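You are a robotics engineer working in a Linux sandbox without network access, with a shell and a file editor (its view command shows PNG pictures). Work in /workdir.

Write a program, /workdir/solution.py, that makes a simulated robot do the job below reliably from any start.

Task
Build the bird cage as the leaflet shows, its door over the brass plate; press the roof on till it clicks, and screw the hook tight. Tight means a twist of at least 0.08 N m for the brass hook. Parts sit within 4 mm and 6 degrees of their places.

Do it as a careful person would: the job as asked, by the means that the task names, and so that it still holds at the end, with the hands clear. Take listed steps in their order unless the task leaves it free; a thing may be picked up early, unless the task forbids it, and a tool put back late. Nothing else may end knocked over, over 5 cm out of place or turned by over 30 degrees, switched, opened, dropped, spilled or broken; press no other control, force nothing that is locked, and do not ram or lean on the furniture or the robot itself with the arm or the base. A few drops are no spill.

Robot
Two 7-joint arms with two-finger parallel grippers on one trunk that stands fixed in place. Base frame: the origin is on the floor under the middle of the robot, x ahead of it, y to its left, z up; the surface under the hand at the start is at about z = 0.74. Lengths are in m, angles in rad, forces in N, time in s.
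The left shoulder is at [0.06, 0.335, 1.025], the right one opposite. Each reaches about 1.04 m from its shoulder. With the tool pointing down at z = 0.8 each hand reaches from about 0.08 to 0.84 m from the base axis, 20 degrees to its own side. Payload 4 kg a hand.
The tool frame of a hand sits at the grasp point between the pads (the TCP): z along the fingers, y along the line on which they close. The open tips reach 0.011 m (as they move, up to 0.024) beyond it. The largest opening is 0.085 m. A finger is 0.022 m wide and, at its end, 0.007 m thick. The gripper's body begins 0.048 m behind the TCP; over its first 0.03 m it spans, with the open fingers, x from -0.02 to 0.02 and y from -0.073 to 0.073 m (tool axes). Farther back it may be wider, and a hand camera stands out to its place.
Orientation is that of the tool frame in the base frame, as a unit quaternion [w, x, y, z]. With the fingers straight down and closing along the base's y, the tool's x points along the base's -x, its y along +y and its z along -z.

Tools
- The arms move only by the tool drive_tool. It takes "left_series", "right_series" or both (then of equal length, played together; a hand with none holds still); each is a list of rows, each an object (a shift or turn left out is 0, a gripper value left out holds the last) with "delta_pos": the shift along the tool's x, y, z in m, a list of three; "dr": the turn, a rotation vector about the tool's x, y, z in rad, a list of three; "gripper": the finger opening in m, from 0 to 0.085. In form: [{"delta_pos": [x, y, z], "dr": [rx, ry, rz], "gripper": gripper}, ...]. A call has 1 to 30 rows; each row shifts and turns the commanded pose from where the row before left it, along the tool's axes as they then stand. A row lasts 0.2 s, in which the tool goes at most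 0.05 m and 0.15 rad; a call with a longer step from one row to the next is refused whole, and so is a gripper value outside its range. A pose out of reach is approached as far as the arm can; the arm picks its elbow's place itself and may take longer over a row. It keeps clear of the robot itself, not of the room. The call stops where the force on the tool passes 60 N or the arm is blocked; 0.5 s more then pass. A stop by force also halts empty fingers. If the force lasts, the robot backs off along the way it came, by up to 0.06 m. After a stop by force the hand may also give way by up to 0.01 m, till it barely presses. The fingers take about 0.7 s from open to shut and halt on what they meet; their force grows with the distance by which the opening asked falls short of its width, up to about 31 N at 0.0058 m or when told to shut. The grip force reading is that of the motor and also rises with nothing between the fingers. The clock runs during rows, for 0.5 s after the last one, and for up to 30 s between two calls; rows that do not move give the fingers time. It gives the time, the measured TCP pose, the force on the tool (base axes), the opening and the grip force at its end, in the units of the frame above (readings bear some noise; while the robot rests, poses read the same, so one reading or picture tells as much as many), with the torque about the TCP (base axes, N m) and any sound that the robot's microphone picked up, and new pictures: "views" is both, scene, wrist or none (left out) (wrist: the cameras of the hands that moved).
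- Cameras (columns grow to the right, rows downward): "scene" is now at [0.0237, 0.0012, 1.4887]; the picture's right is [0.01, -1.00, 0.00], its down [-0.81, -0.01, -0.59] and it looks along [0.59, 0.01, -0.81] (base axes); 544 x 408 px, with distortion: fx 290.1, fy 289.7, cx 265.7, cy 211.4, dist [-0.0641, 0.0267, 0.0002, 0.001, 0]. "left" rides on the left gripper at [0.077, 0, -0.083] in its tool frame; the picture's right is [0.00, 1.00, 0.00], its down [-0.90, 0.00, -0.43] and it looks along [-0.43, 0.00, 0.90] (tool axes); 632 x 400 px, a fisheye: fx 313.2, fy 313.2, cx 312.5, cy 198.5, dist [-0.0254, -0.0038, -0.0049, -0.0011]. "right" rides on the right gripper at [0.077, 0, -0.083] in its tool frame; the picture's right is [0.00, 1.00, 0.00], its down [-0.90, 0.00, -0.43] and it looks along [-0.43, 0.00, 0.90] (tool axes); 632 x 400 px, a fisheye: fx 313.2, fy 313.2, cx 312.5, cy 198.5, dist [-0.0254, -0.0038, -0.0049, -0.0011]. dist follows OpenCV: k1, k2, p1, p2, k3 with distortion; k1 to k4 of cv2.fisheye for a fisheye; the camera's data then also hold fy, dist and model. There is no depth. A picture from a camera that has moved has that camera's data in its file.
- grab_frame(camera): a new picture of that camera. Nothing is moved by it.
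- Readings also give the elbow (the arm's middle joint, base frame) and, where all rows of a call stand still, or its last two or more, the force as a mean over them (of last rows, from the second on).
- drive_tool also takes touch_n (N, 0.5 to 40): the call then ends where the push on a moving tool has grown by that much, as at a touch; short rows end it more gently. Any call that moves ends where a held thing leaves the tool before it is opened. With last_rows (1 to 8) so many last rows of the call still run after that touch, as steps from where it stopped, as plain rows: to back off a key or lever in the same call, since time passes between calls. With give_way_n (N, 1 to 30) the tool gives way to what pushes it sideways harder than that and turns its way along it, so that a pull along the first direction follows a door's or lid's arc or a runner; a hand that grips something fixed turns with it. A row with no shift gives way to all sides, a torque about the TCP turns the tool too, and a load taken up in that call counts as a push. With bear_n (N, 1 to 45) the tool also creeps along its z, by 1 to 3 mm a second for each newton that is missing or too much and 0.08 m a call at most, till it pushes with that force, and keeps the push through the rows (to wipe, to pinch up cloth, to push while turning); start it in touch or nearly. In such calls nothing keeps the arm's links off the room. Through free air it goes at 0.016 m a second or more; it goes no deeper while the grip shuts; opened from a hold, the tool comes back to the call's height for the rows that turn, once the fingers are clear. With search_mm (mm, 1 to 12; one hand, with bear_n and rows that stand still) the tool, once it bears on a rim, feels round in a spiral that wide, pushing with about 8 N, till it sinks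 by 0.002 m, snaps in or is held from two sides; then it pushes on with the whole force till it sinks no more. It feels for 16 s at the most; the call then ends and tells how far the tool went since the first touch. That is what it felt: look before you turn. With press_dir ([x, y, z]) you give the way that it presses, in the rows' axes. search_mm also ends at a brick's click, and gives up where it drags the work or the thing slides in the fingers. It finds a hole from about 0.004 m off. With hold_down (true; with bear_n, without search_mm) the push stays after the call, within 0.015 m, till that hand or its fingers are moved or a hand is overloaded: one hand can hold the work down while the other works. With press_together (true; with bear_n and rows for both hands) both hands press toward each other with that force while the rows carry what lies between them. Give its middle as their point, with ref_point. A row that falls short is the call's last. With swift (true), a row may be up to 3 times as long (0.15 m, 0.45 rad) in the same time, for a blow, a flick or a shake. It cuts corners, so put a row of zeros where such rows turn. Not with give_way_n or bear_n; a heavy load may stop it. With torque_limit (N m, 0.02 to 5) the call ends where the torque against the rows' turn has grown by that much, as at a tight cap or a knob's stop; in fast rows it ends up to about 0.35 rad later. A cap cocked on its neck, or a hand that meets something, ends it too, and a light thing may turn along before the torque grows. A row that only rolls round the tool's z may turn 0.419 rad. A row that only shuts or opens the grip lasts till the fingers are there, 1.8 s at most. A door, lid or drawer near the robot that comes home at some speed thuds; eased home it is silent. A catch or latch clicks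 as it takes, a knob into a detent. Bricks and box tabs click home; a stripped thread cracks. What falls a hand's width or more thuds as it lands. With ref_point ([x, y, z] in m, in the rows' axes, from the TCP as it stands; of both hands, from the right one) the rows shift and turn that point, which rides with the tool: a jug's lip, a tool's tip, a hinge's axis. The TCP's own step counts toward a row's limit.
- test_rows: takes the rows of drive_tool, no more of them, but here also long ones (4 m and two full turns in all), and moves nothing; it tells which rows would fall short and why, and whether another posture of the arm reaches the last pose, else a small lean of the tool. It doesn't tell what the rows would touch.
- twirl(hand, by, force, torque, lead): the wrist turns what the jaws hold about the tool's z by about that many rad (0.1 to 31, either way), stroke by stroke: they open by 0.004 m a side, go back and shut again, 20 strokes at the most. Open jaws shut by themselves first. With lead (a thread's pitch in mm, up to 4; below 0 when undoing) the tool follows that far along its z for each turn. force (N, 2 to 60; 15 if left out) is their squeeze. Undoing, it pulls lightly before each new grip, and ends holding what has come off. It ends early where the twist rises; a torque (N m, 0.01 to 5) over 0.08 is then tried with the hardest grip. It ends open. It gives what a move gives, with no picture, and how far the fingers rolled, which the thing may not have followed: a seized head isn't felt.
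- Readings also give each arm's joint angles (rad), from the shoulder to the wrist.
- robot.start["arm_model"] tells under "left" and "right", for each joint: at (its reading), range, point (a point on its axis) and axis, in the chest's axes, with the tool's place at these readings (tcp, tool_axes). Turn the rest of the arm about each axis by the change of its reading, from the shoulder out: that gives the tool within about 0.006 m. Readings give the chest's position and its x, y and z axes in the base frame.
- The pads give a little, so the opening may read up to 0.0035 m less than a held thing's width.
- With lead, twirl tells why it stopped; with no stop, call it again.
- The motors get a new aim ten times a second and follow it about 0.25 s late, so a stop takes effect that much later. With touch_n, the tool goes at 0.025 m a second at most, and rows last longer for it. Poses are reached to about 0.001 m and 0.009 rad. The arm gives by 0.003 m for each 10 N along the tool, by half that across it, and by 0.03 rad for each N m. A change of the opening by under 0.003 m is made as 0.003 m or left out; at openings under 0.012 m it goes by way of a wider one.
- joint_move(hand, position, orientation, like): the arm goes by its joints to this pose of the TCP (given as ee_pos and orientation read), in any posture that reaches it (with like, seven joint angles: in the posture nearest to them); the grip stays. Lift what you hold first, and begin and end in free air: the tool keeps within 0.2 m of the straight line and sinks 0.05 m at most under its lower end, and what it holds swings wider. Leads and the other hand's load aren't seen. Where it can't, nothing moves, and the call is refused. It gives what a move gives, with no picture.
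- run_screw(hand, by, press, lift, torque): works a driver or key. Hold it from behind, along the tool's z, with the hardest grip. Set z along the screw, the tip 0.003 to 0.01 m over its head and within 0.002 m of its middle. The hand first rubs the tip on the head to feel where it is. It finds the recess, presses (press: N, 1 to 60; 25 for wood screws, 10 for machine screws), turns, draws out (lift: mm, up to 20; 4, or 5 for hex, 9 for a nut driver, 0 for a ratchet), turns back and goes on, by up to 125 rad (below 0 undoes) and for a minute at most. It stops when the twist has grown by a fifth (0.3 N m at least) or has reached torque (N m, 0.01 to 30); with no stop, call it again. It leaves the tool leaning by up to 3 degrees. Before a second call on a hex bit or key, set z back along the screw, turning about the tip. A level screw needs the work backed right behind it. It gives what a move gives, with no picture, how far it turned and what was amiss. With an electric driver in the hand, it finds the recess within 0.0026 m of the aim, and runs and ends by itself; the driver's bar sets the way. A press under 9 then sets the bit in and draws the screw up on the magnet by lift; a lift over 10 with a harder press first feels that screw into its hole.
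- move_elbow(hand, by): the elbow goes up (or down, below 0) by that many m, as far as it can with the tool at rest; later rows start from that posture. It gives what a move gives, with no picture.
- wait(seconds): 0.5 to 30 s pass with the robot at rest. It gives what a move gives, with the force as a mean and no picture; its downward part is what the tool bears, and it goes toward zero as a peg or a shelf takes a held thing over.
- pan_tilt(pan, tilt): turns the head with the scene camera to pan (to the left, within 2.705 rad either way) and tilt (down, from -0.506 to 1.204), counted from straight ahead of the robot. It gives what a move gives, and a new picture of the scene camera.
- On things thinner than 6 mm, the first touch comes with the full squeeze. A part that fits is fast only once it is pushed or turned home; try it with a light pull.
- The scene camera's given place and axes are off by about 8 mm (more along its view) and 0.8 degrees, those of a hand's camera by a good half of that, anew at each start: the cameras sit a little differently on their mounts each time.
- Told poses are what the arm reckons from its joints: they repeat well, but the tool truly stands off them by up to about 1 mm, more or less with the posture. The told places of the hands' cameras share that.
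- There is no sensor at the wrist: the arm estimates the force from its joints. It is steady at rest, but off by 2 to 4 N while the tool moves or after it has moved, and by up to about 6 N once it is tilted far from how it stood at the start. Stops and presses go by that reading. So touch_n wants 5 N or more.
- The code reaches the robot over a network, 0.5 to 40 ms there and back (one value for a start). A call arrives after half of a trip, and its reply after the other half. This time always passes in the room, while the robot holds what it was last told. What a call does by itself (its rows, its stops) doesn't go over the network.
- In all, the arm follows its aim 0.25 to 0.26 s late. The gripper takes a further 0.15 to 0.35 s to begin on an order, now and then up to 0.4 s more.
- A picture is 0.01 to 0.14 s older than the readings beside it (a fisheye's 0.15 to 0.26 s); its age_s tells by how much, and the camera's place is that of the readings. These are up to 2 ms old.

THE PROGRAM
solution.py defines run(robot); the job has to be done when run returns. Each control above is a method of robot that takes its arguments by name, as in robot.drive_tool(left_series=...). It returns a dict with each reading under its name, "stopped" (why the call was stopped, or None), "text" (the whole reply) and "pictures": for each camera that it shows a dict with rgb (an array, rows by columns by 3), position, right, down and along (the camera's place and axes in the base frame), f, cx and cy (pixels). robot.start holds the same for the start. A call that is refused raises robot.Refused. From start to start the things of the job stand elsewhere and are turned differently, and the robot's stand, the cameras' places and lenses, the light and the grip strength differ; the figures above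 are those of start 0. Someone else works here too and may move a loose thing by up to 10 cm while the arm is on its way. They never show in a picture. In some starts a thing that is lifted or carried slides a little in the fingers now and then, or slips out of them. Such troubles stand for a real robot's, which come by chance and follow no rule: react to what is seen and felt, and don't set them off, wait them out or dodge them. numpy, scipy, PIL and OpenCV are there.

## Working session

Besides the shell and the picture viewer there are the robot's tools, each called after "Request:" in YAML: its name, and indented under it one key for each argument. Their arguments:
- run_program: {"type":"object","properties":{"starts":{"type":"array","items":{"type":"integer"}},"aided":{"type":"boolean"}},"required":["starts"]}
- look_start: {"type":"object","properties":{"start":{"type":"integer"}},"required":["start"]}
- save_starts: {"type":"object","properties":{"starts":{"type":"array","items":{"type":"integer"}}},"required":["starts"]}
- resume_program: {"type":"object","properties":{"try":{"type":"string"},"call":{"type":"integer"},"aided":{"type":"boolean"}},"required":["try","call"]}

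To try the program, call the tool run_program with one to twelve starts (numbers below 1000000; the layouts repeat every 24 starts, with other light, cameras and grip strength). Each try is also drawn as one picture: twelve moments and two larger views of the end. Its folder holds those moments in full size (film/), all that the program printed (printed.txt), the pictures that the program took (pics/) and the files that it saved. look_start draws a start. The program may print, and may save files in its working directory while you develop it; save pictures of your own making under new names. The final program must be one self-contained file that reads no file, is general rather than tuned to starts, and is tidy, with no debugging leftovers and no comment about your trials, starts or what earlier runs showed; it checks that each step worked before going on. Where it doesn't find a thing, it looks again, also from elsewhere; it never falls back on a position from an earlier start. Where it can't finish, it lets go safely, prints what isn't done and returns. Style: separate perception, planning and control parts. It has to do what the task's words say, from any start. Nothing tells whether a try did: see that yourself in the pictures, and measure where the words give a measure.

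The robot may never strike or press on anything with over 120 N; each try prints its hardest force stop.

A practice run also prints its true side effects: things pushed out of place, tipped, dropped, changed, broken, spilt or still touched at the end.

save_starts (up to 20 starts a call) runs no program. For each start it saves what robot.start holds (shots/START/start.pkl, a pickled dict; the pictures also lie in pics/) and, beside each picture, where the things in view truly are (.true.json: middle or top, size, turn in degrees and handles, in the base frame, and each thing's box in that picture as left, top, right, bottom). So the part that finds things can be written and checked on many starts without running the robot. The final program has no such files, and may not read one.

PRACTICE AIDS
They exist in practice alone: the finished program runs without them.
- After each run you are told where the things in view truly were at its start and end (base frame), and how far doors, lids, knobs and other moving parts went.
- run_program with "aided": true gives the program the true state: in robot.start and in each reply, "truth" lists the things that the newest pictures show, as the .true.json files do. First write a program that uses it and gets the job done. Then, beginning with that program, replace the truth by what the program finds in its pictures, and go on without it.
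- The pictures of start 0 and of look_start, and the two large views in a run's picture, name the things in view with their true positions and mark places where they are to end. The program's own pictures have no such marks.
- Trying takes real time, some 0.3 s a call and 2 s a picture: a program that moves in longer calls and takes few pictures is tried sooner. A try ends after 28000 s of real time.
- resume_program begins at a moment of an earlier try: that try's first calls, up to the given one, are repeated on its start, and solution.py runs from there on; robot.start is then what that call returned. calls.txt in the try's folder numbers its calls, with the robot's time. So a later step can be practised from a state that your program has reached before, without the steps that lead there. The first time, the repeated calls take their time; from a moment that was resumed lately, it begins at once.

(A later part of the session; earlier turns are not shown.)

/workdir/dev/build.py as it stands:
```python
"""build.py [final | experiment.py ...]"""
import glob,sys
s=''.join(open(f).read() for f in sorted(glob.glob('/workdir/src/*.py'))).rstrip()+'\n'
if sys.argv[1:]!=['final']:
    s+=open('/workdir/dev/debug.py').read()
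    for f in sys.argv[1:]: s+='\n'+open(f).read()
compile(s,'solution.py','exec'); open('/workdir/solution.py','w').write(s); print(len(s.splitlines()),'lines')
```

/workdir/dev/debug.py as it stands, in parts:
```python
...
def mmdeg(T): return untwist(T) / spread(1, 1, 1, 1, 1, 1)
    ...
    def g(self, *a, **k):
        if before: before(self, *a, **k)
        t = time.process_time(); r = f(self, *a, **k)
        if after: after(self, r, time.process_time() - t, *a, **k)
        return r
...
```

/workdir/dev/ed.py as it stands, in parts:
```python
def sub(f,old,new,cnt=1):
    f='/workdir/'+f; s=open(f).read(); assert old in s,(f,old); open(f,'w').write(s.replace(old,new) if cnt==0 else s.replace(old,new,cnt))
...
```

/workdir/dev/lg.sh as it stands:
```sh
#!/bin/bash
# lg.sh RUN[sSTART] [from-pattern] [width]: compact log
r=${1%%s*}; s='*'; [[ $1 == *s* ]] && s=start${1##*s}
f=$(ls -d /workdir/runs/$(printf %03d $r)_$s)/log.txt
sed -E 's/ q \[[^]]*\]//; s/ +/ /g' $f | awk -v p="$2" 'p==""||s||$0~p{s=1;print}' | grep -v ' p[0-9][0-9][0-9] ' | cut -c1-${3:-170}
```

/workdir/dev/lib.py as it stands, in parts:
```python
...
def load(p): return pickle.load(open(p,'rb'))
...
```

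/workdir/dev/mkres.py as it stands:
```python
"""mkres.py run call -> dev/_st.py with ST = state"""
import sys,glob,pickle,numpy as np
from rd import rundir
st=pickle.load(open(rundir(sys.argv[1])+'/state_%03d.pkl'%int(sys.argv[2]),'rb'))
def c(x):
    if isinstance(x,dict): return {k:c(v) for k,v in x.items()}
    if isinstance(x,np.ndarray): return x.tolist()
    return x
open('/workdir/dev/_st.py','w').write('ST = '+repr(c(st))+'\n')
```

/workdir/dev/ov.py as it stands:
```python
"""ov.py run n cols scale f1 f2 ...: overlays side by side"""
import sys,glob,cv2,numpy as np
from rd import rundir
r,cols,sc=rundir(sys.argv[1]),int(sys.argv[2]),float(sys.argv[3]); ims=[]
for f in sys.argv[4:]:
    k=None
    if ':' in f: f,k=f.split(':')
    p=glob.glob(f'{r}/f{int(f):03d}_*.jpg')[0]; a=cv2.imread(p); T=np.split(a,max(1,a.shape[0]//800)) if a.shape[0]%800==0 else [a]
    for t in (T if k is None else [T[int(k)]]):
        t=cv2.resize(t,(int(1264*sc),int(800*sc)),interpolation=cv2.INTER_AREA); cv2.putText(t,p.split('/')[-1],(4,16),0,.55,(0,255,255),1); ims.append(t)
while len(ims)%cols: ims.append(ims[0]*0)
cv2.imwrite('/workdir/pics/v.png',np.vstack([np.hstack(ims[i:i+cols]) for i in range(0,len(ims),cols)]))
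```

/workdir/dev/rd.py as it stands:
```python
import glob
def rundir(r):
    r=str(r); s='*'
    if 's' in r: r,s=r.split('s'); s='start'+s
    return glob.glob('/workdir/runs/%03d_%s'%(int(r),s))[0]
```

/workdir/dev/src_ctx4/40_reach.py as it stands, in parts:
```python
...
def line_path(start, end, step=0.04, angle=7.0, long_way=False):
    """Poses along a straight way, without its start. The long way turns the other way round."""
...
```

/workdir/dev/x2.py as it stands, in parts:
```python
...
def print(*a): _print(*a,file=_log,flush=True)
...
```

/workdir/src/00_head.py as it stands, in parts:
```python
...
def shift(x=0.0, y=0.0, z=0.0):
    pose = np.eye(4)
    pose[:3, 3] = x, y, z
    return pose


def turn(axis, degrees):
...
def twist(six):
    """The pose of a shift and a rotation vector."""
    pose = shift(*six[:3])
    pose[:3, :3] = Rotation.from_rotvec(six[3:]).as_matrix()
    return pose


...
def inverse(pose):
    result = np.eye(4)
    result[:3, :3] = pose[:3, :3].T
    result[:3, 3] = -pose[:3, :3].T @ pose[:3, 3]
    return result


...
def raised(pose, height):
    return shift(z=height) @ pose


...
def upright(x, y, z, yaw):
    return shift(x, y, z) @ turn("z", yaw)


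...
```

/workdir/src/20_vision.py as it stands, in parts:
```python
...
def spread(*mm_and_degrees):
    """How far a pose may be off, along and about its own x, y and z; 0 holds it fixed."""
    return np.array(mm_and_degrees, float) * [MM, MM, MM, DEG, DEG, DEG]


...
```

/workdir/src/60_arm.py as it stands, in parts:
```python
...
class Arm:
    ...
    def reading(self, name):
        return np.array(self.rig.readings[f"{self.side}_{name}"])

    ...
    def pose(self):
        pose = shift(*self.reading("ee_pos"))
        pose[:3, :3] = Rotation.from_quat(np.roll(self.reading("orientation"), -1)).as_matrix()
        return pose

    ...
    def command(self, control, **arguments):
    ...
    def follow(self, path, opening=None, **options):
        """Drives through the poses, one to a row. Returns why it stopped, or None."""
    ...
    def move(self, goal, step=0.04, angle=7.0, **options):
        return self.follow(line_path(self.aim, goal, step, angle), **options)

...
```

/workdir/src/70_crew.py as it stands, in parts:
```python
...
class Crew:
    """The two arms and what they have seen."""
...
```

```bash
cd /workdir && dev/lg.sh 24 "run second side" 170 | head -90; ls runs/024_start0/*.jpg | tail -75 | xargs -n1 basename | tr '\n' ' '
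```

```text
== run second side grille left cost 3.0
 #168 l joint 0 [0.7549, 0.2065, 1.03] F [2.1, -0.2, 1.6] [-0.21, 0.48, 0.18] w 0.0141 ey 0.17 t 360.1
 #169 l drive 1 [0.7549, 0.2065, 1.0299] F [1.9, -0.1, 1.8] [-0.23, 0.47, 0.15] w 0.03 ey 0.17 t 361.2
 FIT grille rack:0.79 | grille rack [-0.3 0.7 0. 0. 0. -0.3] n 274
 FIT front grille:0.87 | front grille [-0.5 0. 0. 0. 0. 0.1] n 133
 FIT second side grille:0.89 | second side grille [ 0.7 -0.1 0. -0. 0. 0.2] n 70
 FIT back grille:0.75 | back grille [ 0.2 -0.1 0. -0.1 0. 0.1] n 78
 #172 l drive 3 [0.7382, 0.187, 0.9466] F [1.3, 0.7, 2.2] [-0.24, 0.56, 0.02] w 0.03 ey 0.14 t 364.1
 FIT grille rack:0.80 | grille rack [-0.2 0. 0. 0. 0. 0.1] n 431
 FIT front grille:0.87 | front grille [-0.7 -0.1 0. 0.1 0. -0. ] n 240
 FIT second side grille:0.85 | second side grille [ 0.7 0. 0. -0. 0. 0. ] n 74
 FIT back grille:0.77 | back grille [-0.1 0. 0. -0.1 0. 0.1] n 149
 #175 l drive 1 [0.7381, 0.1862, 0.9362] F [2.9, 1.3, 1.7] [-0.31, 0.64, 0.18] w 0.03 ey 0.14 t 366.7
 #176 l drive 9 {'touch_n': 9} [0.7547, 0.2056, 0.9061] F [0.0, 0.3, 0.5] [-0.08, 0.21, 0.0] w 0.03 ey 0.15 t 369.0
 #177 l drive 1 [0.7547, 0.2047, 0.906] F [0.9, 0.1, 1.4] [-0.11, 0.31, 0.05] w 0.0061 ey 0.15 t 370.3
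== lift second side grille 
 #178 l drive 12 [0.7546, 0.205, 1.093] F [-0.6, -0.4, 4.6] [-0.42, 0.3, -0.09] w 0.0061 ey 0.18 t 373.2
 FIT second side grille:0.81 | second side grille [-0.5 -0.1 -0.1 0. -0.3 -0. ] n 22
 HOLD [-0.6 -0.5 0.4 -0.1 -0.3 -0.3] 0.1s
== carry_over second side grille 
 #181 r joint 0 [0.518, -0.0918, 1.0317] F [0.4, -3.2, 1.6] [-0.22, 0.59, 0.18] w 0.0853 ey -0.36 t 383.4
 #182 r drive 3 [0.5429, -0.049, 0.9973] F [0.2, -3.5, 1.3] [-0.36, 0.57, 0.13] w 0.0853 ey -0.34 t 384.5
 #183 l drive 9 [0.6096, 0.0745, 1.0934] F [0.7, 0.9, 3.0] [-0.13, 0.51, -0.08] w 0.0061 ey 0.25 t 386.9
 FIT cage frame:0.73/0.89 | cage frame [-0.1 -1. 0. 0. 0. 0. ] n 350
 FIT second side grille:0.72/0.83 cage frame:0.76/0.87 | second side grille [0.3 0.4 1.2 0.2 0.2 0.5] cage frame [0. 0. 0. 0. 0. 0.] n 674
 HOLD [-0.4 -0.2 1.6 0.1 -0.1 0.3] 1.2s
 BRING [-1.24 -1.84 0.8 -0.44 0.11 -0.24]
 #188 l drive 1 {'touch_n': 9} [0.6087, 0.0741, 1.0934] F [1.6, 0.4, 2.4] [-0.02, 0.51, -0.08] w 0.0061 ey 0.26 t 390.9
 FIT cage frame:0.73/0.90 | cage frame [-0. -0.2 0. 0. 0. 0. ] n 358
 FIT second side grille:0.68/0.85 cage frame:0.75/0.89 | second side grille [-0.2 0.1 0. 0.1 0.1 0.3] cage frame [0. 0. 0. 0. 0. 0.] n 693
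 HOLD [-0.5 -0. 1.6 0.4 -0.1 0.5] 1.3s
 #193 l drive 3 {'touch_n': 9} [0.6092, 0.0743, 1.0835] F [1.8, -0.1, 1.4] [-0.14, 0.4, 0.1] w 0.0061 ey 0.25 t 395.3
== insert second side grille 
 FIT cage frame:0.85/0.85 | cage frame [-0. 0.1 0. 0. 0. -0.1] n 353
 FIT second side grille:0.76/0.83 cage frame:0.77/0.86 | second side grille [0.2 0.2 0.1 0.2 0. 0.2] cage frame [0. 0. 0. 0. 0. 0.] n 668
 HOLD [-0.4 0.1 1.7 0.6 -0.1 0.7] 1.3s
 BRING [-0.56 -0.85 12.38 -0.45 0.19 -0.24]
 #198 l drive 4 {'touch_n': 9} [0.6088, 0.0744, 1.0726] F [1.0, -0.2, 0.7] [-0.03, 0.37, 0.05] w 0.0061 ey 0.25 t 399.9
 FIT cage frame:0.69/0.90 | cage frame [ 0. -0.4 0. 0. 0. 0.2] n 354
 FIT second side grille:0.56/0.83 cage frame:0.72/0.87 | second side grille [ 0.1 -0. 0.1 -0.1 -0.1 0. ] cage frame [0. 0. 0. 0. 0. 0.] n 656
 HOLD [-0.2 0. 1.9 0.5 -0.1 0.7] 1.3s
 BRING [-0.67 -0.09 1.21 0.11 0.12 -0.42]
 #203 l drive 1 {'touch_n': 9} [0.6089, 0.0745, 1.0726] F [1.0, 0.0, 0.7] [-0.05, 0.37, 0.04] w 0.0061 ey 0.25 t 404.0
 FIT cage frame:0.77/0.87 | cage frame [ 0. -0.1 0. 0. 0. -0. ] n 345
 FIT second side grille:0.70/0.85 cage frame:0.73/0.85 | second side grille [-0.1 -0.1 0. -0.1 0. 0.1] cage frame [0. 0. 0. 0. 0. 0.] n 654
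 HOLD [-0.3 -0.1 1.9 0.4 -0.1 0.8] 1.3s
 BRING [-0.71 -0.28 1.11 0.13 0.15 -0.52]
 #208 l drive 1 {'touch_n': 9} [0.6081, 0.0735, 1.0725] F [0.9, 0.6, 0.2] [-0.09, 0.3, -0.07] w 0.0061 ey 0.25 t 407.9
 FIT cage frame:0.79/0.89 | cage frame [ 0. -0. 0. 0. 0. 0.] n 349
 FIT second side grille:0.76/0.86 cage frame:0.72/0.89 | second side grille [-0.2 0. -0.1 0. 0. -0. ] cage frame [0. 0. 0. 0. 0. 0.] n 663
 HOLD [-0.4 -0. 1.8 0.4 -0.1 0.7] 1.3s
 #213 l drive 9 {'touch_n': 6} [0.6096, 0.0741, 1.0648] F [2.3, 2.6, 2.4] [-0.31, 0.23, -0.17] w 0.0061 ey 0.25 t 413.5
 >> stopped in row 9 (left hand): the force on the tool changed by as much as was asked; the commanded pose now lies on the row's line, as far along as the tool got
 LOWERED False [ -1.67 -0.26 145.69 0. 0.31 0.17]
 #214 l drive 2 [0.6085, 0.0738, 1.0746] F [1.0, 0.5, 1.7] [-0.17, 0.38, -0.04] w 0.0061 ey 0.25 t 414.4
 FIT cage frame:0.71/0.87 | cage frame [-0. 0.2 0. 0. 0. -0.1] n 353
 FIT second side grille:0.70/0.85 cage frame:0.67/0.87 | second side grille [ 0.6 0.2 -0.2 0.1 -1.5 0.1] cage frame [0. 0. 0. 0. 0. 0.] n 656
 HOLD [ 0.1 0.2 1.6 0.6 -1.6 0.9] 1.3s
 BRING [ 3.53 0.34 3.35 -0.12 -1.38 0.05]
 #219 l drive 2 {'touch_n': 9} [0.6076, 0.0732, 1.0715] F [1.0, 0.7, 1.1] [-0.11, 0.38, -0.07] w 0.0061 ey 0.25 t 418.6
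 FIT cage frame:0.84/0.91 | cage frame [-0.2 0.4 0. 0. 0. -0. ] n 354
 FIT second side grille:0.80/0.84 cage frame:0.79/0.86 | second side grille [ 0.1 0.1 -0.3 0.2 -0.1 0.1] cage frame [0. 0. 0. 0. 0. 0.] n 672
 HOLD [ 0.2 0.2 1.4 0.8 -1.7 1. ] 1.3s
 BRING [ 1.98 0.57 0.72 -0.29 -0.47 -0.38]
 #224 l drive 1 {'touch_n': 9} [0.6081, 0.0745, 1.0712] F [1.2, 0.4, 1.3] [-0.12, 0.41, -0.04] w 0.0061 ey 0.25 t 422.7
 FIT cage frame:0.70/0.90 | cage frame [ 0.1 -0.4 0. 0. 0. 0.1] n 365
 FIT second side grille:0.72/0.85 cage frame:0.74/0.88 | second side grille [-0.1 -0.1 -0. -0. 0. -0.1] cage frame [0. 0. 0. 0. 0. 0.] n 670
 HOLD [ 0.1 0.1 1.3 0.7 -1.7 0.9] 1.3s
 BRING [ 1.89 -0.51 0.11 -0.19 -0.47 -0.39]
 #229 l drive 1 {'touch_n': 9} [0.608, 0.0742, 1.0709] F [1.0, 0.3, 1.2] [-0.11, 0.39, -0.04] w 0.0061 ey 0.25 t 426.7
 FIT cage frame:0.83/0.92 | cage frame [ 0.1 -0.2 0. 0. 0. 0. ] n 352
 FIT second side grille:0.68/0.85 cage frame:0.77/0.89 | second side grille [0. 0. 0.1 0. 0. 0. ] cage frame [0. 0. 0. 0. 0. 0.] n 666
 HOLD [ 0.1 0.1 1.4 0.7 -1.7 0.9] 1.2s
 BRING [ 1.86 -0.73 0.04 -0.21 -0.47 -0.42]
 #234 l drive 1 {'touch_n': 9} [0.6078, 0.0731, 1.0708] F [1.0, 0.5, 0.8] [-0.12, 0.38, -0.06] w 0.0061 ey 0.25 t 430.6
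 #235 l drive 8 {'touch_n': 6} [0.6076, 0.0734, 1.067] F [0.9, 0.3, 2.6] [-0.08, 0.21, 0.0] w 0.0061 ey 0.25 t 432.5
 >> stopped in row 7 (left hand): the force on the tool changed by as much as was asked; the commanded pose now lies on the row's line, as far along as the tool got
 #236 l drive 5 {'bear_n': 8, 'search_mm': 3, 'press_dir': [-0.6636069729825914, -0.016374792815884547, 0.7479021671108588]} [0.6024, 0.0702, 1.0569] F [2.7, -0.5, 5.2] [
 >> the left tool went since the first touch: [-0.0049, -0.0028, -0.0095] | stopped in row 5 (left hand): it sank and bears again, or is held from two sides; the commande
 #237 l drive 4 {'bear_n': 1, 'press_dir': [-0.6636069729825914, -0.016374792815884547, 0.7479021671108588]} [0.602, 0.0704, 1.0611] F [2.6, -0.5, 2.8] [-0.01, 0.7, 0.05]
 #238 l drive 28 {'touch_n': 10} [0.6021, 0.0705, 1.0553] F [1.3, -0.1, 2.4] [0.03, 0.41, 0.05] w 0.0061 ey 0.24 t 445.7
 >> stopped in row 4 (left hand): the force on the tool changed by as much as was asked; the commanded pose now lies on the row's line, as far along as the tool got
 #239 l drive 30 {'touch_n': 6} [0.6026, 0.0707, 1.0555] F [1.8, -1.4, 2.9] [0.1, 0.44, 0.09] w 0.0061 ey 0.24 t 447.0
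 >> stopped in row 4 (left hand): the force on the tool changed by as much as was asked; the commanded pose now lies on the row's line, as far along as the tool got
 LOWERED False [ -1.43 2.66 137.46 -0.34 2.88 -1.69]
 #240 l drive 4 [0.6028, 0.0703, 1.0736] F [1.0, -0.2, 1.2] [-0.04, 0.43, -0.02] w 0.0061 ey 0.25 t 448.3
 FIT cage frame:0.90/0.85 | cage frame [ 0.1 0.4 0. 0. 0. -0.1] n 386
 FIT second side grille:0.62/0.83 cage frame:0.78/0.86 | second side grille [-2.2 0.3 0.1 0.3 6.2 0.4] cage frame [0. 0. 0. 0. 0. 0.] n 766
 HOLD [-2. 0.3 1.5 1.1 4.4 1.3] 1.3s
 BRING [-15.2 3.03 3.25 -0.77 8.8 -1.47]
f030_p028.jpg f031_p028.jpg f032_p028.jpg f033_p029.jpg f034_p031.jpg f035_p031.jpg f036_p033.jpg f037_p033.jpg f038_p035.jpg f039_p035.jpg f040_p037.jpg f041_p037.jpg f042_p039.jpg f043_p039.jpg f044_p041.jpg f045_p041.jpg f046_p042.jpg f047_p042.jpg f048_p042.jpg f049_p042.jpg f050_p043.jpg f051_p043.jpg f052_p043.jpg f053_p043.jpg f054_p044.jpg f055_p044.jpg f056_p044.jpg f057_p044.jpg f058_p045.jpg f059_p045.jpg f060_p045.jpg f061_p045.jpg f062_p046.jpg f063_p046.jpg f064_p046.jpg f065_p046.jpg f066_p047.jpg f067_p049.jpg f068_p049.jpg f069_p051.jpg f070_p051.jpg f071_p053.jpg f072_p053.jpg f073_p055.jpg f074_p055.jpg f075_p057.jpg f076_p057.jpg f077_p059.jpg f078_p059.jpg f079_p061.jpg f080_p061.jpg f081_p063.jpg f082_p063.jpg f083_p065.jpg f084_p065.jpg f085_p067.jpg f086_p067.jpg f087_p069.jpg f088_p069.jpg f089_p071.jpg f090_p071.jpg f091_p073.jpg f092_p073.jpg f093_p075.jpg f094_p075.jpg f095_p077.jpg f096_p077.jpg f097_p078.jpg f098_p078.jpg f099_p078.jpg f100_p079.jpg f101_p079.jpg f102_p079.jpg f103_p080.jpg f104_p082.jpg 
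```

```bash
cd /workdir && ls dev/src_ctx4; grep -n "def align" -A28 dev/src_ctx4/*.py | cut -d- -f3- | head -90
```

```text
00_head.py
10_models.py
20_vision.py
25_search.py
30_scene.py
40_reach.py
50_plans.py
60_arm.py
70_job.py
```

```bash
cd /workdir && python3 dev/ov.py 24 2 0.6 103 104 68 && dev/lg.sh 24 "run first side" 170 | head -60
```

```text
== run first side grille left cost 7.9
 #96 r drive 4 [0.5462, -0.1842, 0.9988] F [0.4, -1.7, 0.2] [0.09, 0.5, -0.11] w 0.0853 ey -0.49 t 221.4
 #97 r drive 1 [0.5467, -0.1847, 1.0299] F [-0.1, -2.5, 0.1] [0.04, 0.33, -0.08] w 0.0853 ey -0.48 t 222.1
 #98 r joint 0 [0.3298, -0.3806, 1.1407] F [0.1, -1.2, -0.4] [0.05, 0.23, 0.02] w 0.0853 ey -0.33 t 229.3
 #99 l drive 6 [0.5461, -0.0393, 1.032] F [-0.9, -0.7, -0.8] [0.06, -0.18, -0.03] w 0.0107 ey 0.15 t 231.1
 #100 l joint 0 [0.7106, 0.2084, 1.0301] F [-0.8, -0.1, 2.8] [0.11, -0.23, 0.04] w 0.0107 ey 0.38 t 242.4
 #101 l drive 1 [0.7106, 0.2085, 1.0301] F [-0.7, -0.1, 3.0] [0.13, -0.23, 0.04] w 0.03 ey 0.38 t 243.7
 FIT grille rack:0.74 | grille rack [-1.5 1.5 0. 0. 0. -0. ] n 322
 FIT front grille:0.64 | front grille [-0.2 -0.2 0. 0.3 0. -0.1] n 50
 FIT first side grille:0.81 | first side grille [-0.8 0.1 0. -0.1 0. 0.1] n 40
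 FIT second side grille:0.83 | second side grille [-0.1 0. 0. -0.1 0. 0. ] n 72
 FIT back grille:0.70 | back grille [-0. 0.1 0. 0.1 0. -0. ] n 198
 #104 l drive 3 [0.7127, 0.2308, 0.9517] F [-0.8, 0.0, 3.0] [0.13, -0.22, 0.06] w 0.03 ey 0.41 t 246.9
 FIT grille rack:0.80 | grille rack [-0.6 -0.1 0. 0. 0. -0.1] n 490
 FIT front grille:0.84 | front grille [ 0.3 -0.4 0. -0.4 0. 0.1] n 111
 FIT first side grille:0.79 | first side grille [ 1.4 0.1 0. -0.3 0. -0.1] n 34
 FIT second side grille:0.88 | second side grille [ 0.3 0.3 0. 0.1 0. -0. ] n 165
 FIT back grille:0.80 | back grille [-0.1 0.1 0. 0.1 0. 0. ] n 212
 #107 l drive 1 [0.7132, 0.2299, 0.9406] F [-0.1, -0.3, 3.8] [0.19, -0.16, 0.01] w 0.03 ey 0.41 t 249.9
 #108 l drive 8 {'touch_n': 9} [0.7117, 0.2094, 0.906] F [0.1, 1.4, 1.8] [-0.07, -0.16, 0.1] w 0.03 ey 0.40 t 252.0
 #109 l drive 1 [0.7122, 0.2098, 0.9066] F [0.1, 2.2, 1.7] [-0.26, -0.03, 0.08] w 0.0061 ey 0.40 t 253.3
== lift first side grille 
 #110 l drive 11 [0.6817, 0.2083, 1.0923] F [2.0, 1.9, 1.1] [-0.16, 0.11, -0.14] w 0.0061 ey 0.38 t 256.0
 FIT first side grille:0.77 | first side grille [-0.2 0.6 0.2 0.1 0.6 -0.2] n 30
 HOLD [-0.6 0.4 0.4 0. 0.6 0. ] 0.1s
== carry_over first side grille 
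 #113 r joint 0 [0.5178, -0.2829, 1.032] F [0.4, -2.9, 0.8] [-0.18, 0.6, 0.22] w 0.0853 ey -0.48 t 266.7
 #114 r drive 3 [0.5427, -0.2396, 0.9969] F [0.7, -4.1, 1.9] [-0.37, 0.64, 0.4] w 0.0853 ey -0.47 t 267.8
 #115 l drive 16 [0.6267, -0.1151, 1.0928] F [1.2, 0.6, 1.5] [-0.2, 0.32, -0.08] w 0.0061 ey 0.10 t 271.6
 FIT cage frame:0.73/0.91 | cage frame [ 0.1 0.4 0. 0. 0. -0.1] n 558
 FIT first side grille:0.75/0.90 cage frame:0.73/0.91 | first side grille [ 0.6 -0.2 0.5 0. -0.7 -0.2] cage frame [0. 0. 0. 0. 0. 0.] n 876
 HOLD [-0.1 0.2 0.7 0. -0.1 -0.1] 1.3s
 #120 l drive 2 {'touch_n': 9} [0.6259, -0.1151, 1.0836] F [2.8, 1.9, 2.5] [-0.25, 0.5, -0.03] w 0.0061 ey 0.10 t 275.8
== insert first side grille 
 FIT cage frame:0.75/0.92 | cage frame [-0. 0.1 0. 0. 0. 0. ] n 542
 FIT first side grille:0.79/0.91 cage frame:0.75/0.91 | first side grille [ 0.1 -0.2 -0.1 0.1 0.1 0.1] cage frame [0. 0. 0. 0. 0. 0.] n 818
 HOLD [-0. 0.1 0.7 0.2 0. -0. ] 1.2s
 BRING [-1.09 0.09 12.45 0.09 0.67 0.3 ]
 #125 l drive 5 {'touch_n': 9} [0.6257, -0.1156, 1.0714] F [1.6, 1.1, 2.2] [-0.13, 0.43, -0.11] w 0.0061 ey 0.10 t 280.5
 FIT cage frame:0.80/0.88 | cage frame [ 0. -0. 0. 0. 0. -0.] n 518
 FIT first side grille:0.78/0.84 cage frame:0.79/0.88 | first side grille [-0.1 0.2 0.2 -0.1 -0.1 -0.1] cage frame [0. 0. 0. 0. 0. 0.] n 796
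 HOLD [-0.1 0.3 0.8 0.1 -0. -0.1] 1.2s
 BRING [-0.24 -0.79 0.54 -0.03 0.25 0.4 ]
 #130 l drive 1 {'touch_n': 9} [0.6259, -0.1152, 1.0714] F [1.3, 0.8, 2.6] [-0.05, 0.45, -0.12] w 0.0061 ey 0.10 t 284.5
 FIT cage frame:0.75/0.86 | cage frame [-0.1 0.1 0. 0. 0. 0. ] n 507
 FIT first side grille:0.79/0.84 cage frame:0.75/0.87 | first side grille [ 0. 0. -0. -0. 0. -0.] cage frame [0. 0. 0. 0. 0. 0.] n 795
 HOLD [-0.1 0.3 0.8 0.1 -0. -0.2] 1.4s
 BRING [-0.19 -0.79 0.49 -0.04 0.24 -0.09]
 #135 l drive 1 {'touch_n': 9} [0.6258, -0.1155, 1.0717] F [1.3, 0.7, 2.7] [-0.05, 0.45, -0.1] w 0.0061 ey 0.10 t 288.6
 FIT cage frame:0.73/0.88 | cage frame [ 0. -0.1 0. 0. 0. 0. ] n 488
 FIT first side grille:0.82/0.88 cage frame:0.74/0.90 | first side grille [-0.1 -0.3 -0.2 0.2 -0. -0. ] cage frame [0. 0. 0. 0. 0. 0.] n 757
 HOLD [-0.2 1. 0.6 0.3 -0. -0.2] 1.3s
 #140 l drive 9 {'touch_n': 6} [0.6254, -0.1148, 1.0594] F [2.5, 0.7, 2.9] [-0.09, 0.51, 0.03] w 0.0061 ey 0.10 t 294.2
 #141 l drive 28 {'touch_n': 10} [0.6262, -0.1149, 0.9231] F [-0.9, 1.0, 2.2] [-0.09, 0.17, 0.0] w 0.0061 ey 0.08 t 300.3
 #142 l drive 5 {'touch_n': 6} [0.6264, -0.1152, 0.9183] F [0.0, 1.5, 6.2] [-0.18, 0.55, -0.13] w 0.0061 ey 0.08 t 301.8
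 LOWERED True [ 0.74 -1.04 -0.54 0.05 0.02 0.09]
 #143 l drive 1 [0.6262, -0.115, 0.9158] F [0.8, 0.9, 3.1] [-0.29, 0.34, -0.13] w 0.0141 ey 0.08 t 302.9
 #144 l drive 4 [0.6063, -0.1144, 0.9505] F [2.0, -1.2, 1.5] [-0.04, 0.43, 0.04] w 0.0141 ey 0.09 t 304.2
== check first side grille 
 FIT cage frame:0.88/0.77 | cage frame [ 0.1 0.1 0. 0. 0. -0. ] n 652
```

View /workdir/pics/v.png

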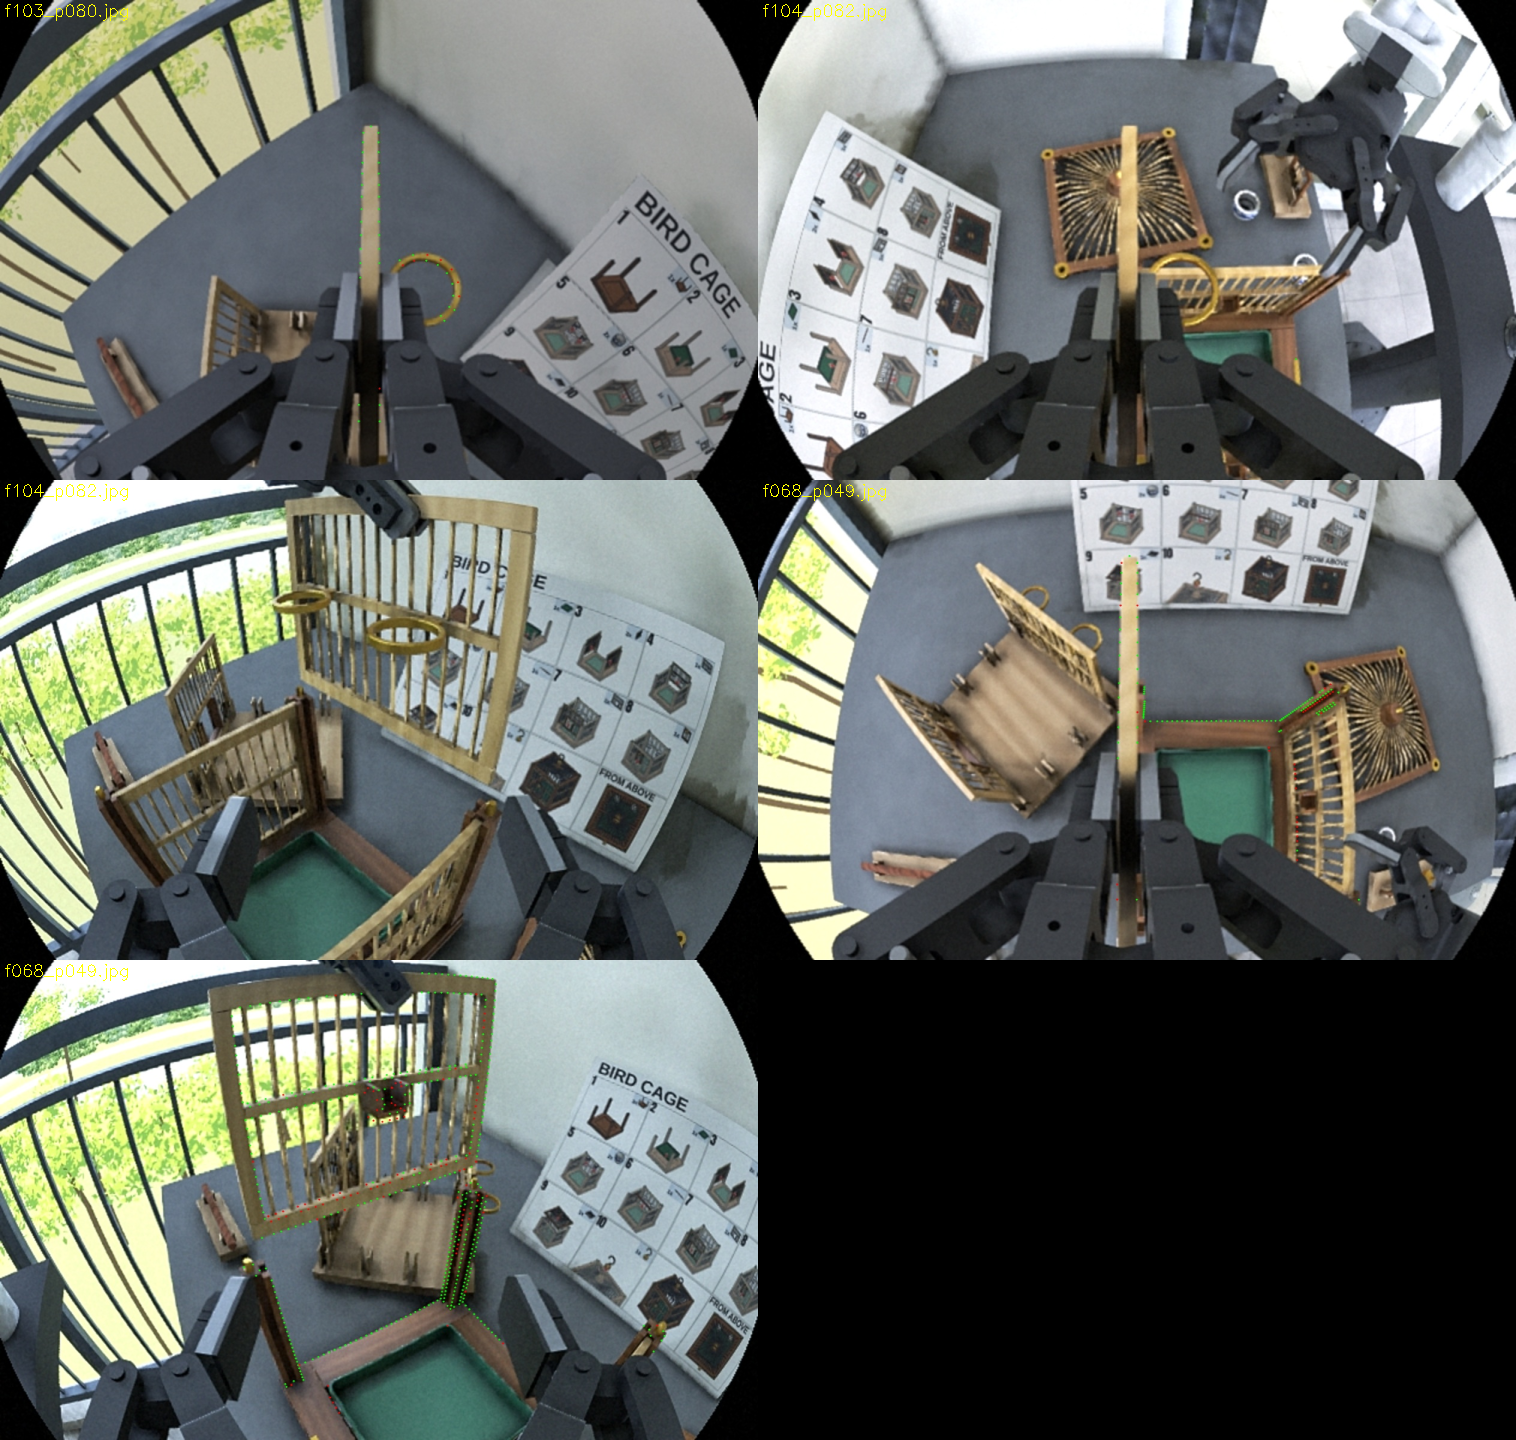

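```bash
cd /workdir && python3 -c "
import pickle,numpy as np,glob
for n in ('p040','p060','p070','p077','p082'):
    d=pickle.load(open('runs/024_start0/%s.pkl'%n,'rb'))
    print(n,{k:float('%.1e'%abs(v[:3,:3].T@v[:3,:3]-np.eye(3)).max()) for k,v in d['things'].items() if k in('cage frame','grille rack','back grille','second side grille')})
print({k:d[k] for k in d if k not in ('rgb','things','truth','state')}); print(d['state'])
"; grep -n "def " dev/src_ctx4/70_job.py | head -40; sed -n '/def insert/,/def check/p' dev/src_ctx4/70_job.py | head -80
```

```text
p040 {'cage frame': 2.6e-10, 'grille rack': 2.4e-15, 'second side grille': 1.1e-14, 'back grille': 1.4e-14}
p060 {'cage frame': 5.7e-07, 'grille rack': 1.2e-12, 'second side grille': 3.6e-15, 'back grille': 1.3e-11}
p070 {'cage frame': 0.00014, 'grille rack': 1.2e-12, 'second side grille': 7.2e-15, 'back grille': 1.3e-11}
p077 {'cage frame': 0.0037, 'grille rack': 1.2e-12, 'second side grille': 9.3e-15, 'back grille': 1.3e-11}
p082 {'cage frame': 0.011, 'grille rack': 1.1e-11, 'second side grille': 0.023, 'back grille': 1.6e-15}
{'position': array([ 0.5593, -0.1729,  1.087 ]), 'right': array([ 0.7065, -0.7077,  0.0027]), 'down': array([-0.4043, -0.4067, -0.8192]), 'along': array([ 0.5808,  0.5777, -0.5734]), 'f': 313.2, 'cx': 312.5, 'cy': 198.5, 'fy': 313.2, 'dist': array([-0.0254, -0.0038, -0.0049, -0.0011]), 'model': 'fisheye', 'age_s': 0.231, 'cam': 'right', 'tag': 'carry_over back grille'}
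{'stopped': None, 'text': 'taken', 'time': 539.7, 'left_ee_pos': [0.7097, -0.0299, 1.0909], 'left_orientation': [-0.306, -0.636, 0.64, -0.303], 'left_contact_force': [2.1, 2.3, 1.8], 'left_torque': [0.01, 0.07, -0.25], 'left_gripper_width': 0.0061, 'left_gripper_force': 29.9, 'left_joint angles': [-0.023, 1.189, -1.478, 0.48, 0.532, 1.417, 1.038], 'left_elbow': [0.4481, 0.35, 1.1882], 'right_ee_pos': [0.6085, -0.123, 0.9972], 'right_orientation': [-0.247, 0.705, 0.293, 0.597], 'right_contact_force': [0.2, -4.0, 1.5], 'right_torque': [-0.27, 0.7, 0.36], 'right_gripper_width': 0.0853, 'right_gripper_force': 0.0, 'right_joint angles': [-0.075, 0.674, -0.061, 2.239, 0.853, -1.222, -0.147], 'right_elbow': [0.321, -0.3549, 1.3538], 'chest position': [0.0002, 0.0, 1.0248], 'chest axes': [[1.0, 0.0, 0.0], [0.0, 1.0, 0.0], [0.0, 0.0, 1.0]], 'head pan, tilt': [0.014, 0.935], 'left_mean force': [2.36, 2.25, 1.71], 'right_mean force': [0.23, -4.01, 1.43], "left joints allow a turn about the tool's z of": [2.094, -4.189], 'taken': '', "right joints allow a turn about the tool's z of": [5.76, -4.014], 'stopped in row 9 (left hand)': "the force on the tool changed by as much as was asked; the commanded pose now lies on the row's line, as far along as the tool got", 'stopped in row 7 (left hand)': "the force on the tool changed by as much as was asked; the commanded pose now lies on the row's line, as far along as the tool got", 'the left tool went since the first touch': [-0.0049, -0.0028, -0.0095], 'stopped in row 5 (left hand)': 'it sank and bears again, or is held from two sides; the commanded pose is now the measured one', 'stopped in row 4 (left hand)': "the force on the tool changed by as much as was asked; the commanded pose now lies on the row's line, as far along as the tool got"}
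16:    def __init__(self, robot):
22:    def other(self, arm):
25:    def arm_for(self, thing):
30:    def rise(self, arm):
34:    def park(self, arm):
40:    def clear_hands(self):
49:    def take_view(self, arm, target, wish, bodies=(), things=()):
63:    def survey(self):
80:    def locate(self, arm, thing, play):
86:    def plan(self, arm, step):
89:    def grasp(self, arm, part, grips, grip, joints):
91:        def tool():
107:    def let_go(self, arm, grips):
111:    def take(self, arm, step, plan):
122:    def carry(self, arm, step, path, **options):
128:    def bring(self, arm, step, place):
134:    def sight(self, arm, step, watching):
139:    def install(self, step):
147:        def goal(above=0.0):
178:    def lower(self, arm, step, goal):
179:        def sink(height, pace, force):
191:    def check(self, arm, step, goal, watching):
199:    def drag_rack(self, price):
220:    def fit_grilles(self, steps):
239:    def steps(self):
243:        def grille_step(part, facing):
247:        def cup_step(part, side):
```

```bash
cd /workdir
python3 - <<'EOF'
exec(open('dev/ed.py').read())
sub(Q if False else 'src/00_head.py','''    result = np.eye(4)
    result[:3, :3] = pose[:3, :3].T
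    result[:3, 3] = -pose[:3, :3].T @ pose[:3, 3]
    return result
''','''    return np.linalg.inv(pose)
''')
EOF
cat dev/ed.py; cat > dev/e11.py <<'EOF'
def run(robot):
    crew = Crew(robot); arm = crew.arms['left']
    P0 = arm.pose; foot = inverse(P0) @ upright(P0[0,3], P0[1,3], P0[2,3]-0.145, 0)
    def err(): 
        e = mmdeg(inverse(arm.aim @ foot) @ arm.pose @ foot); return e
    def rel(): return mmdeg(inverse(P0 @ foot) @ arm.pose @ foot)
    arm.move(raised(arm.aim, 0.03)); print('up', err())
    for ax in (0, 1):
        out = []
        for sgn, n in ((1, 8), (-1, 12)):
            for i in range(n):
                d = np.zeros(3); d[ax] = sgn * 0.0003
                arm.move(shift(*d) @ arm.aim); out.append(rel()[:2])
        print('axis', ax); print(np.round(np.array(out).T, 1))
    for opts in ({}, {'touch_n': 6}):
        print('descent', opts)
        for i in range(10):
            arm.move(raised(arm.aim, -0.002), 0.002, **opts); print(np.round(err(), 2))
        arm.move(raised(arm.aim, 0.02)); print('up', err())
    print('long descent'); arm.move(raised(arm.aim, -0.02), 0.0015, touch_n=6); print(err())
    for i in range(3): arm.command('wait', seconds=1); print('wait', err())
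EOF
python3 dev/build.py dev/e11.py; sed -n 186,196p runs/024_start0/calls.txt | cut -c1-150
```

```text
def sub(f,old,new,cnt=1):
    f='/workdir/'+f; s=open(f).read(); assert old in s,(f,old); open(f,'w').write(s.replace(old,new) if cnt==0 else s.replace(old,new,cnt))
def cut(f,a,b,new):
    f='/workdir/'+f; s=open(f).read(); i=s.index(a); j=s.index(b,i) if b else len(s); open(f,'w').write(s[:i]+new+s[j:])
M,V,S,R,P,A,J=['src/%s.py'%n for n in('10_models','20_vision','30_scene','40_reach','50_plans','60_arm','70_job')]
C,H,J,Q='src/70_crew.py','src/75_handling.py','src/80_job.py','src/25_search.py'
2012 lines
186 388.9 s wait
187 389.0 s grab_frame
188 390.9 s drive_tool
189 391.9 s wait
190 391.9 s grab_frame
191 392.9 s wait
192 392.9 s grab_frame
193 395.3 s drive_tool
194 396.3 s wait
195 396.3 s grab_frame
196 397.4 s wait
```

Request:
resume_program:
  try: "024_start0"
  call: 193

```text
start 0: the program ran to its end; ended at 449 s after 67 calls; force stops 0; side effects: cage side1 is still touched; picture: runs/025_start0/film.png
truly, at the start (base frame, m): side grille middle [0.72, 0.22, 0.832], turned -92.0 degrees; side grille middle [0.775, 0.218, 0.832], turned -92.0 degrees; back grille middle [0.844, 0.216, 0.832], turned -92.0 degrees; front grille middle [0.659, 0.222, 0.832], turned -92.0 degrees; sliding door middle [0.466, -0.299, 0.794], turned -90.0 degrees; floor pan middle [0.557, 0.195, 0.751], turned -89.0 degrees; wooden perch middle [0.511, 0.378, 0.772], turned -86.0 degrees; seed cup middle [0.48, -0.171, 0.755], turned -105.0 degrees; seed cup middle [0.55, -0.269, 0.755], turned -101.0 degrees; cage roof middle [0.728, -0.295, 0.771], turned -78.0 degrees; brass hook middle [0.476, -0.369, 0.79], turned 0.0 degrees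; door holder middle [0.475, -0.324, 0.761], turned -90.0 degrees; perch holder middle [0.511, 0.378, 0.757], turned -86.0 degrees; cage frame middle [0.615, -0.02, 0.834], turned -90.0 degrees
truly, at the end (base frame, m): side grille middle [0.615, -0.108, 0.844], turned 0.0 degrees; side grille middle [0.614, 0.067, 1.02], turned 180.0 degrees; back grille middle [0.82, 0.165, 0.832], turned -131.0 degrees; front grille middle [0.675, 0.283, 0.832], turned -131.0 degrees; sliding door middle [0.466, -0.299, 0.794], turned -90.0 degrees; floor pan middle [0.616, -0.019, 0.769], turned -90.0 degrees; wooden perch middle [0.511, 0.378, 0.772], turned -86.0 degrees; seed cup middle [0.48, -0.171, 0.755], turned -105.0 degrees; seed cup middle [0.55, -0.269, 0.755], turned -101.0 degrees; cage roof middle [0.728, -0.295, 0.771], turned -78.0 degrees; brass hook middle [0.476, -0.369, 0.79], turned 0.0 degrees; cage frame middle [0.615, -0.02, 0.834], turned -90.0 degrees; door holder middle [0.475, -0.324, 0.761], turned -90.0 degrees; grille holder middle [0.741, 0.219, 0.765], turned -131.0 degrees
up [-0.57  0.37  0.5   0.07  0.11  0.15]
axis 0
[[-0.4  0.7  0.7  0.7  0.7  1.9  1.8  1.8  1.8  1.8  1.8  0.9  0.7  0.7 -0.  -0.2 -0.2 -0.2 -1.  -1.2]
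 [-0.2  0.1 -0.2 -0.1 -0.2  0.1  0.1  0.1  0.1  0.1  0.1 -0.1 -0.  -0.  -0.1 -0.  -0.  -0.   0.1  0.2]]
axis 1
[[-1.2 -1.3 -1.2 -1.2 -1.2 -1.3 -1.3 -1.3 -1.3 -1.3 -1.3 -1.2 -1.2 -1.2 -1.2 -1.1 -1.2 -1.2 -1.2 -1.2]
 [ 0.2  0.2  1.1  0.8  0.8  2.2  1.8  1.8  1.8  1.8  1.8  0.5  0.7  0.7 -0.4 -0.3 -0.3 -0.3 -1.5 -1.3]]
descent {}
[ 0.1  -0.03  1.4   0.07  0.    0.15]
[-0.  -0.1  0.6 -0.  -0.   0. ]
[ 0.3 -0.4  0.2 -0.  -0.   0. ]
[-0.  -0.4  1.  -0.  -0.   0. ]
[-0.1 -0.3  0.5 -0.  -0.   0. ]
[ 0.3 -0.6  1.2 -0.  -0.   0. ]
[ 0.2 -0.6  0.7 -0.  -0.   0. ]
[ 0.6  -0.23  0.6   0.07  0.    0.15]
[ 0.3  -0.43  1.2   0.11  0.    0.04]
[ 0.3  -0.13  0.8   0.11  0.    0.04]
up [-0.27  0.54  0.    0.18  0.11  0.19]
descent {'touch_n': 6}
[-0.3  -0.43  0.6   0.07  0.    0.15]
[ 0.27 -0.33  1.1   0.11 -0.11  0.04]
[-0.4  -0.43  0.5   0.11  0.    0.04]
[-0.3  -0.23  1.5   0.11  0.    0.04]
[-0.3  -0.33  0.5   0.11  0.    0.04]
[-0.2  -0.43  1.3   0.11  0.    0.04]
[-0.3  -0.53  0.9   0.11  0.    0.04]
[-0.2  -0.53  0.8   0.07  0.    0.15]
[-0.1  -0.53  1.7   0.11  0.    0.04]
[-0.   -0.83  0.8   0.11  0.    0.04]
up [-0.5  -0.63  1.2   0.07  0.    0.15]
long descent
[-0.1 -0.2  1.1 -0.  -0.   0. ]
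wait [-0.1 -0.3  1.4 -0.  -0.   0. ]
wait [-0.1  -0.13  1.4   0.07  0.    0.15]
wait [-0.1  -0.03  1.4   0.11  0.    0.04]
```

```bash
cd /workdir && cat > dev/e11.py <<'EOF'
def run(robot):
    crew = Crew(robot); arm = crew.arms['left']
    P0 = arm.pose; foot = inverse(P0) @ upright(P0[0,3], P0[1,3], P0[2,3]-0.145, 0)
    def err(): 
        e = mmdeg(inverse(arm.aim @ foot) @ arm.pose @ foot); return e
    def rel(): return mmdeg(inverse(P0 @ foot) @ arm.pose @ foot)
    arm.move(raised(arm.aim, 0.03)); print('up', err())
    out = []; js = []
    for sgn, n in ((1, 10), (-1, 16)):
        for i in range(n):
            arm.move(arm.aim @ foot @ turn('z', sgn * 0.12) @ inverse(foot)); out.append(np.r_[rel()[[0,1,5]], err()[5]]); js.append(arm.reading('joint angles'))
    print(np.round(np.array(out).T, 1)); print(np.round((np.array(js) - js[0]).T * 1000).astype(int))
    rng = np.random.default_rng(0); base = arm.aim
    for mode in ('sudden', 'slow', 'down'):
        E = []
        for i in range(8):
            tgt = base @ twist(rng.normal(size=6) * spread(2, 2, 2, .5, .5, .5))
            off = tgt @ foot @ twist(spread(4, 4, 4, 1.5, 1.5, 1.5)) @ inverse(foot)
            if mode == 'sudden': arm.follow([off, off, tgt])
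            elif mode == 'slow': arm.follow([off] + line_path(off, tgt, 0.001, 0.3))
            else: arm.follow([raised(off, 0.004), raised(off, 0.004), raised(tgt, 0.004), raised(tgt, 0.004)]); arm.move(tgt, 0.0015, touch_n=6)
            E.append(err())
        print(mode); print(np.round(np.array(E).T, 2))
EOF
python3 dev/build.py dev/e11.py
```

```text
2014 lines
```

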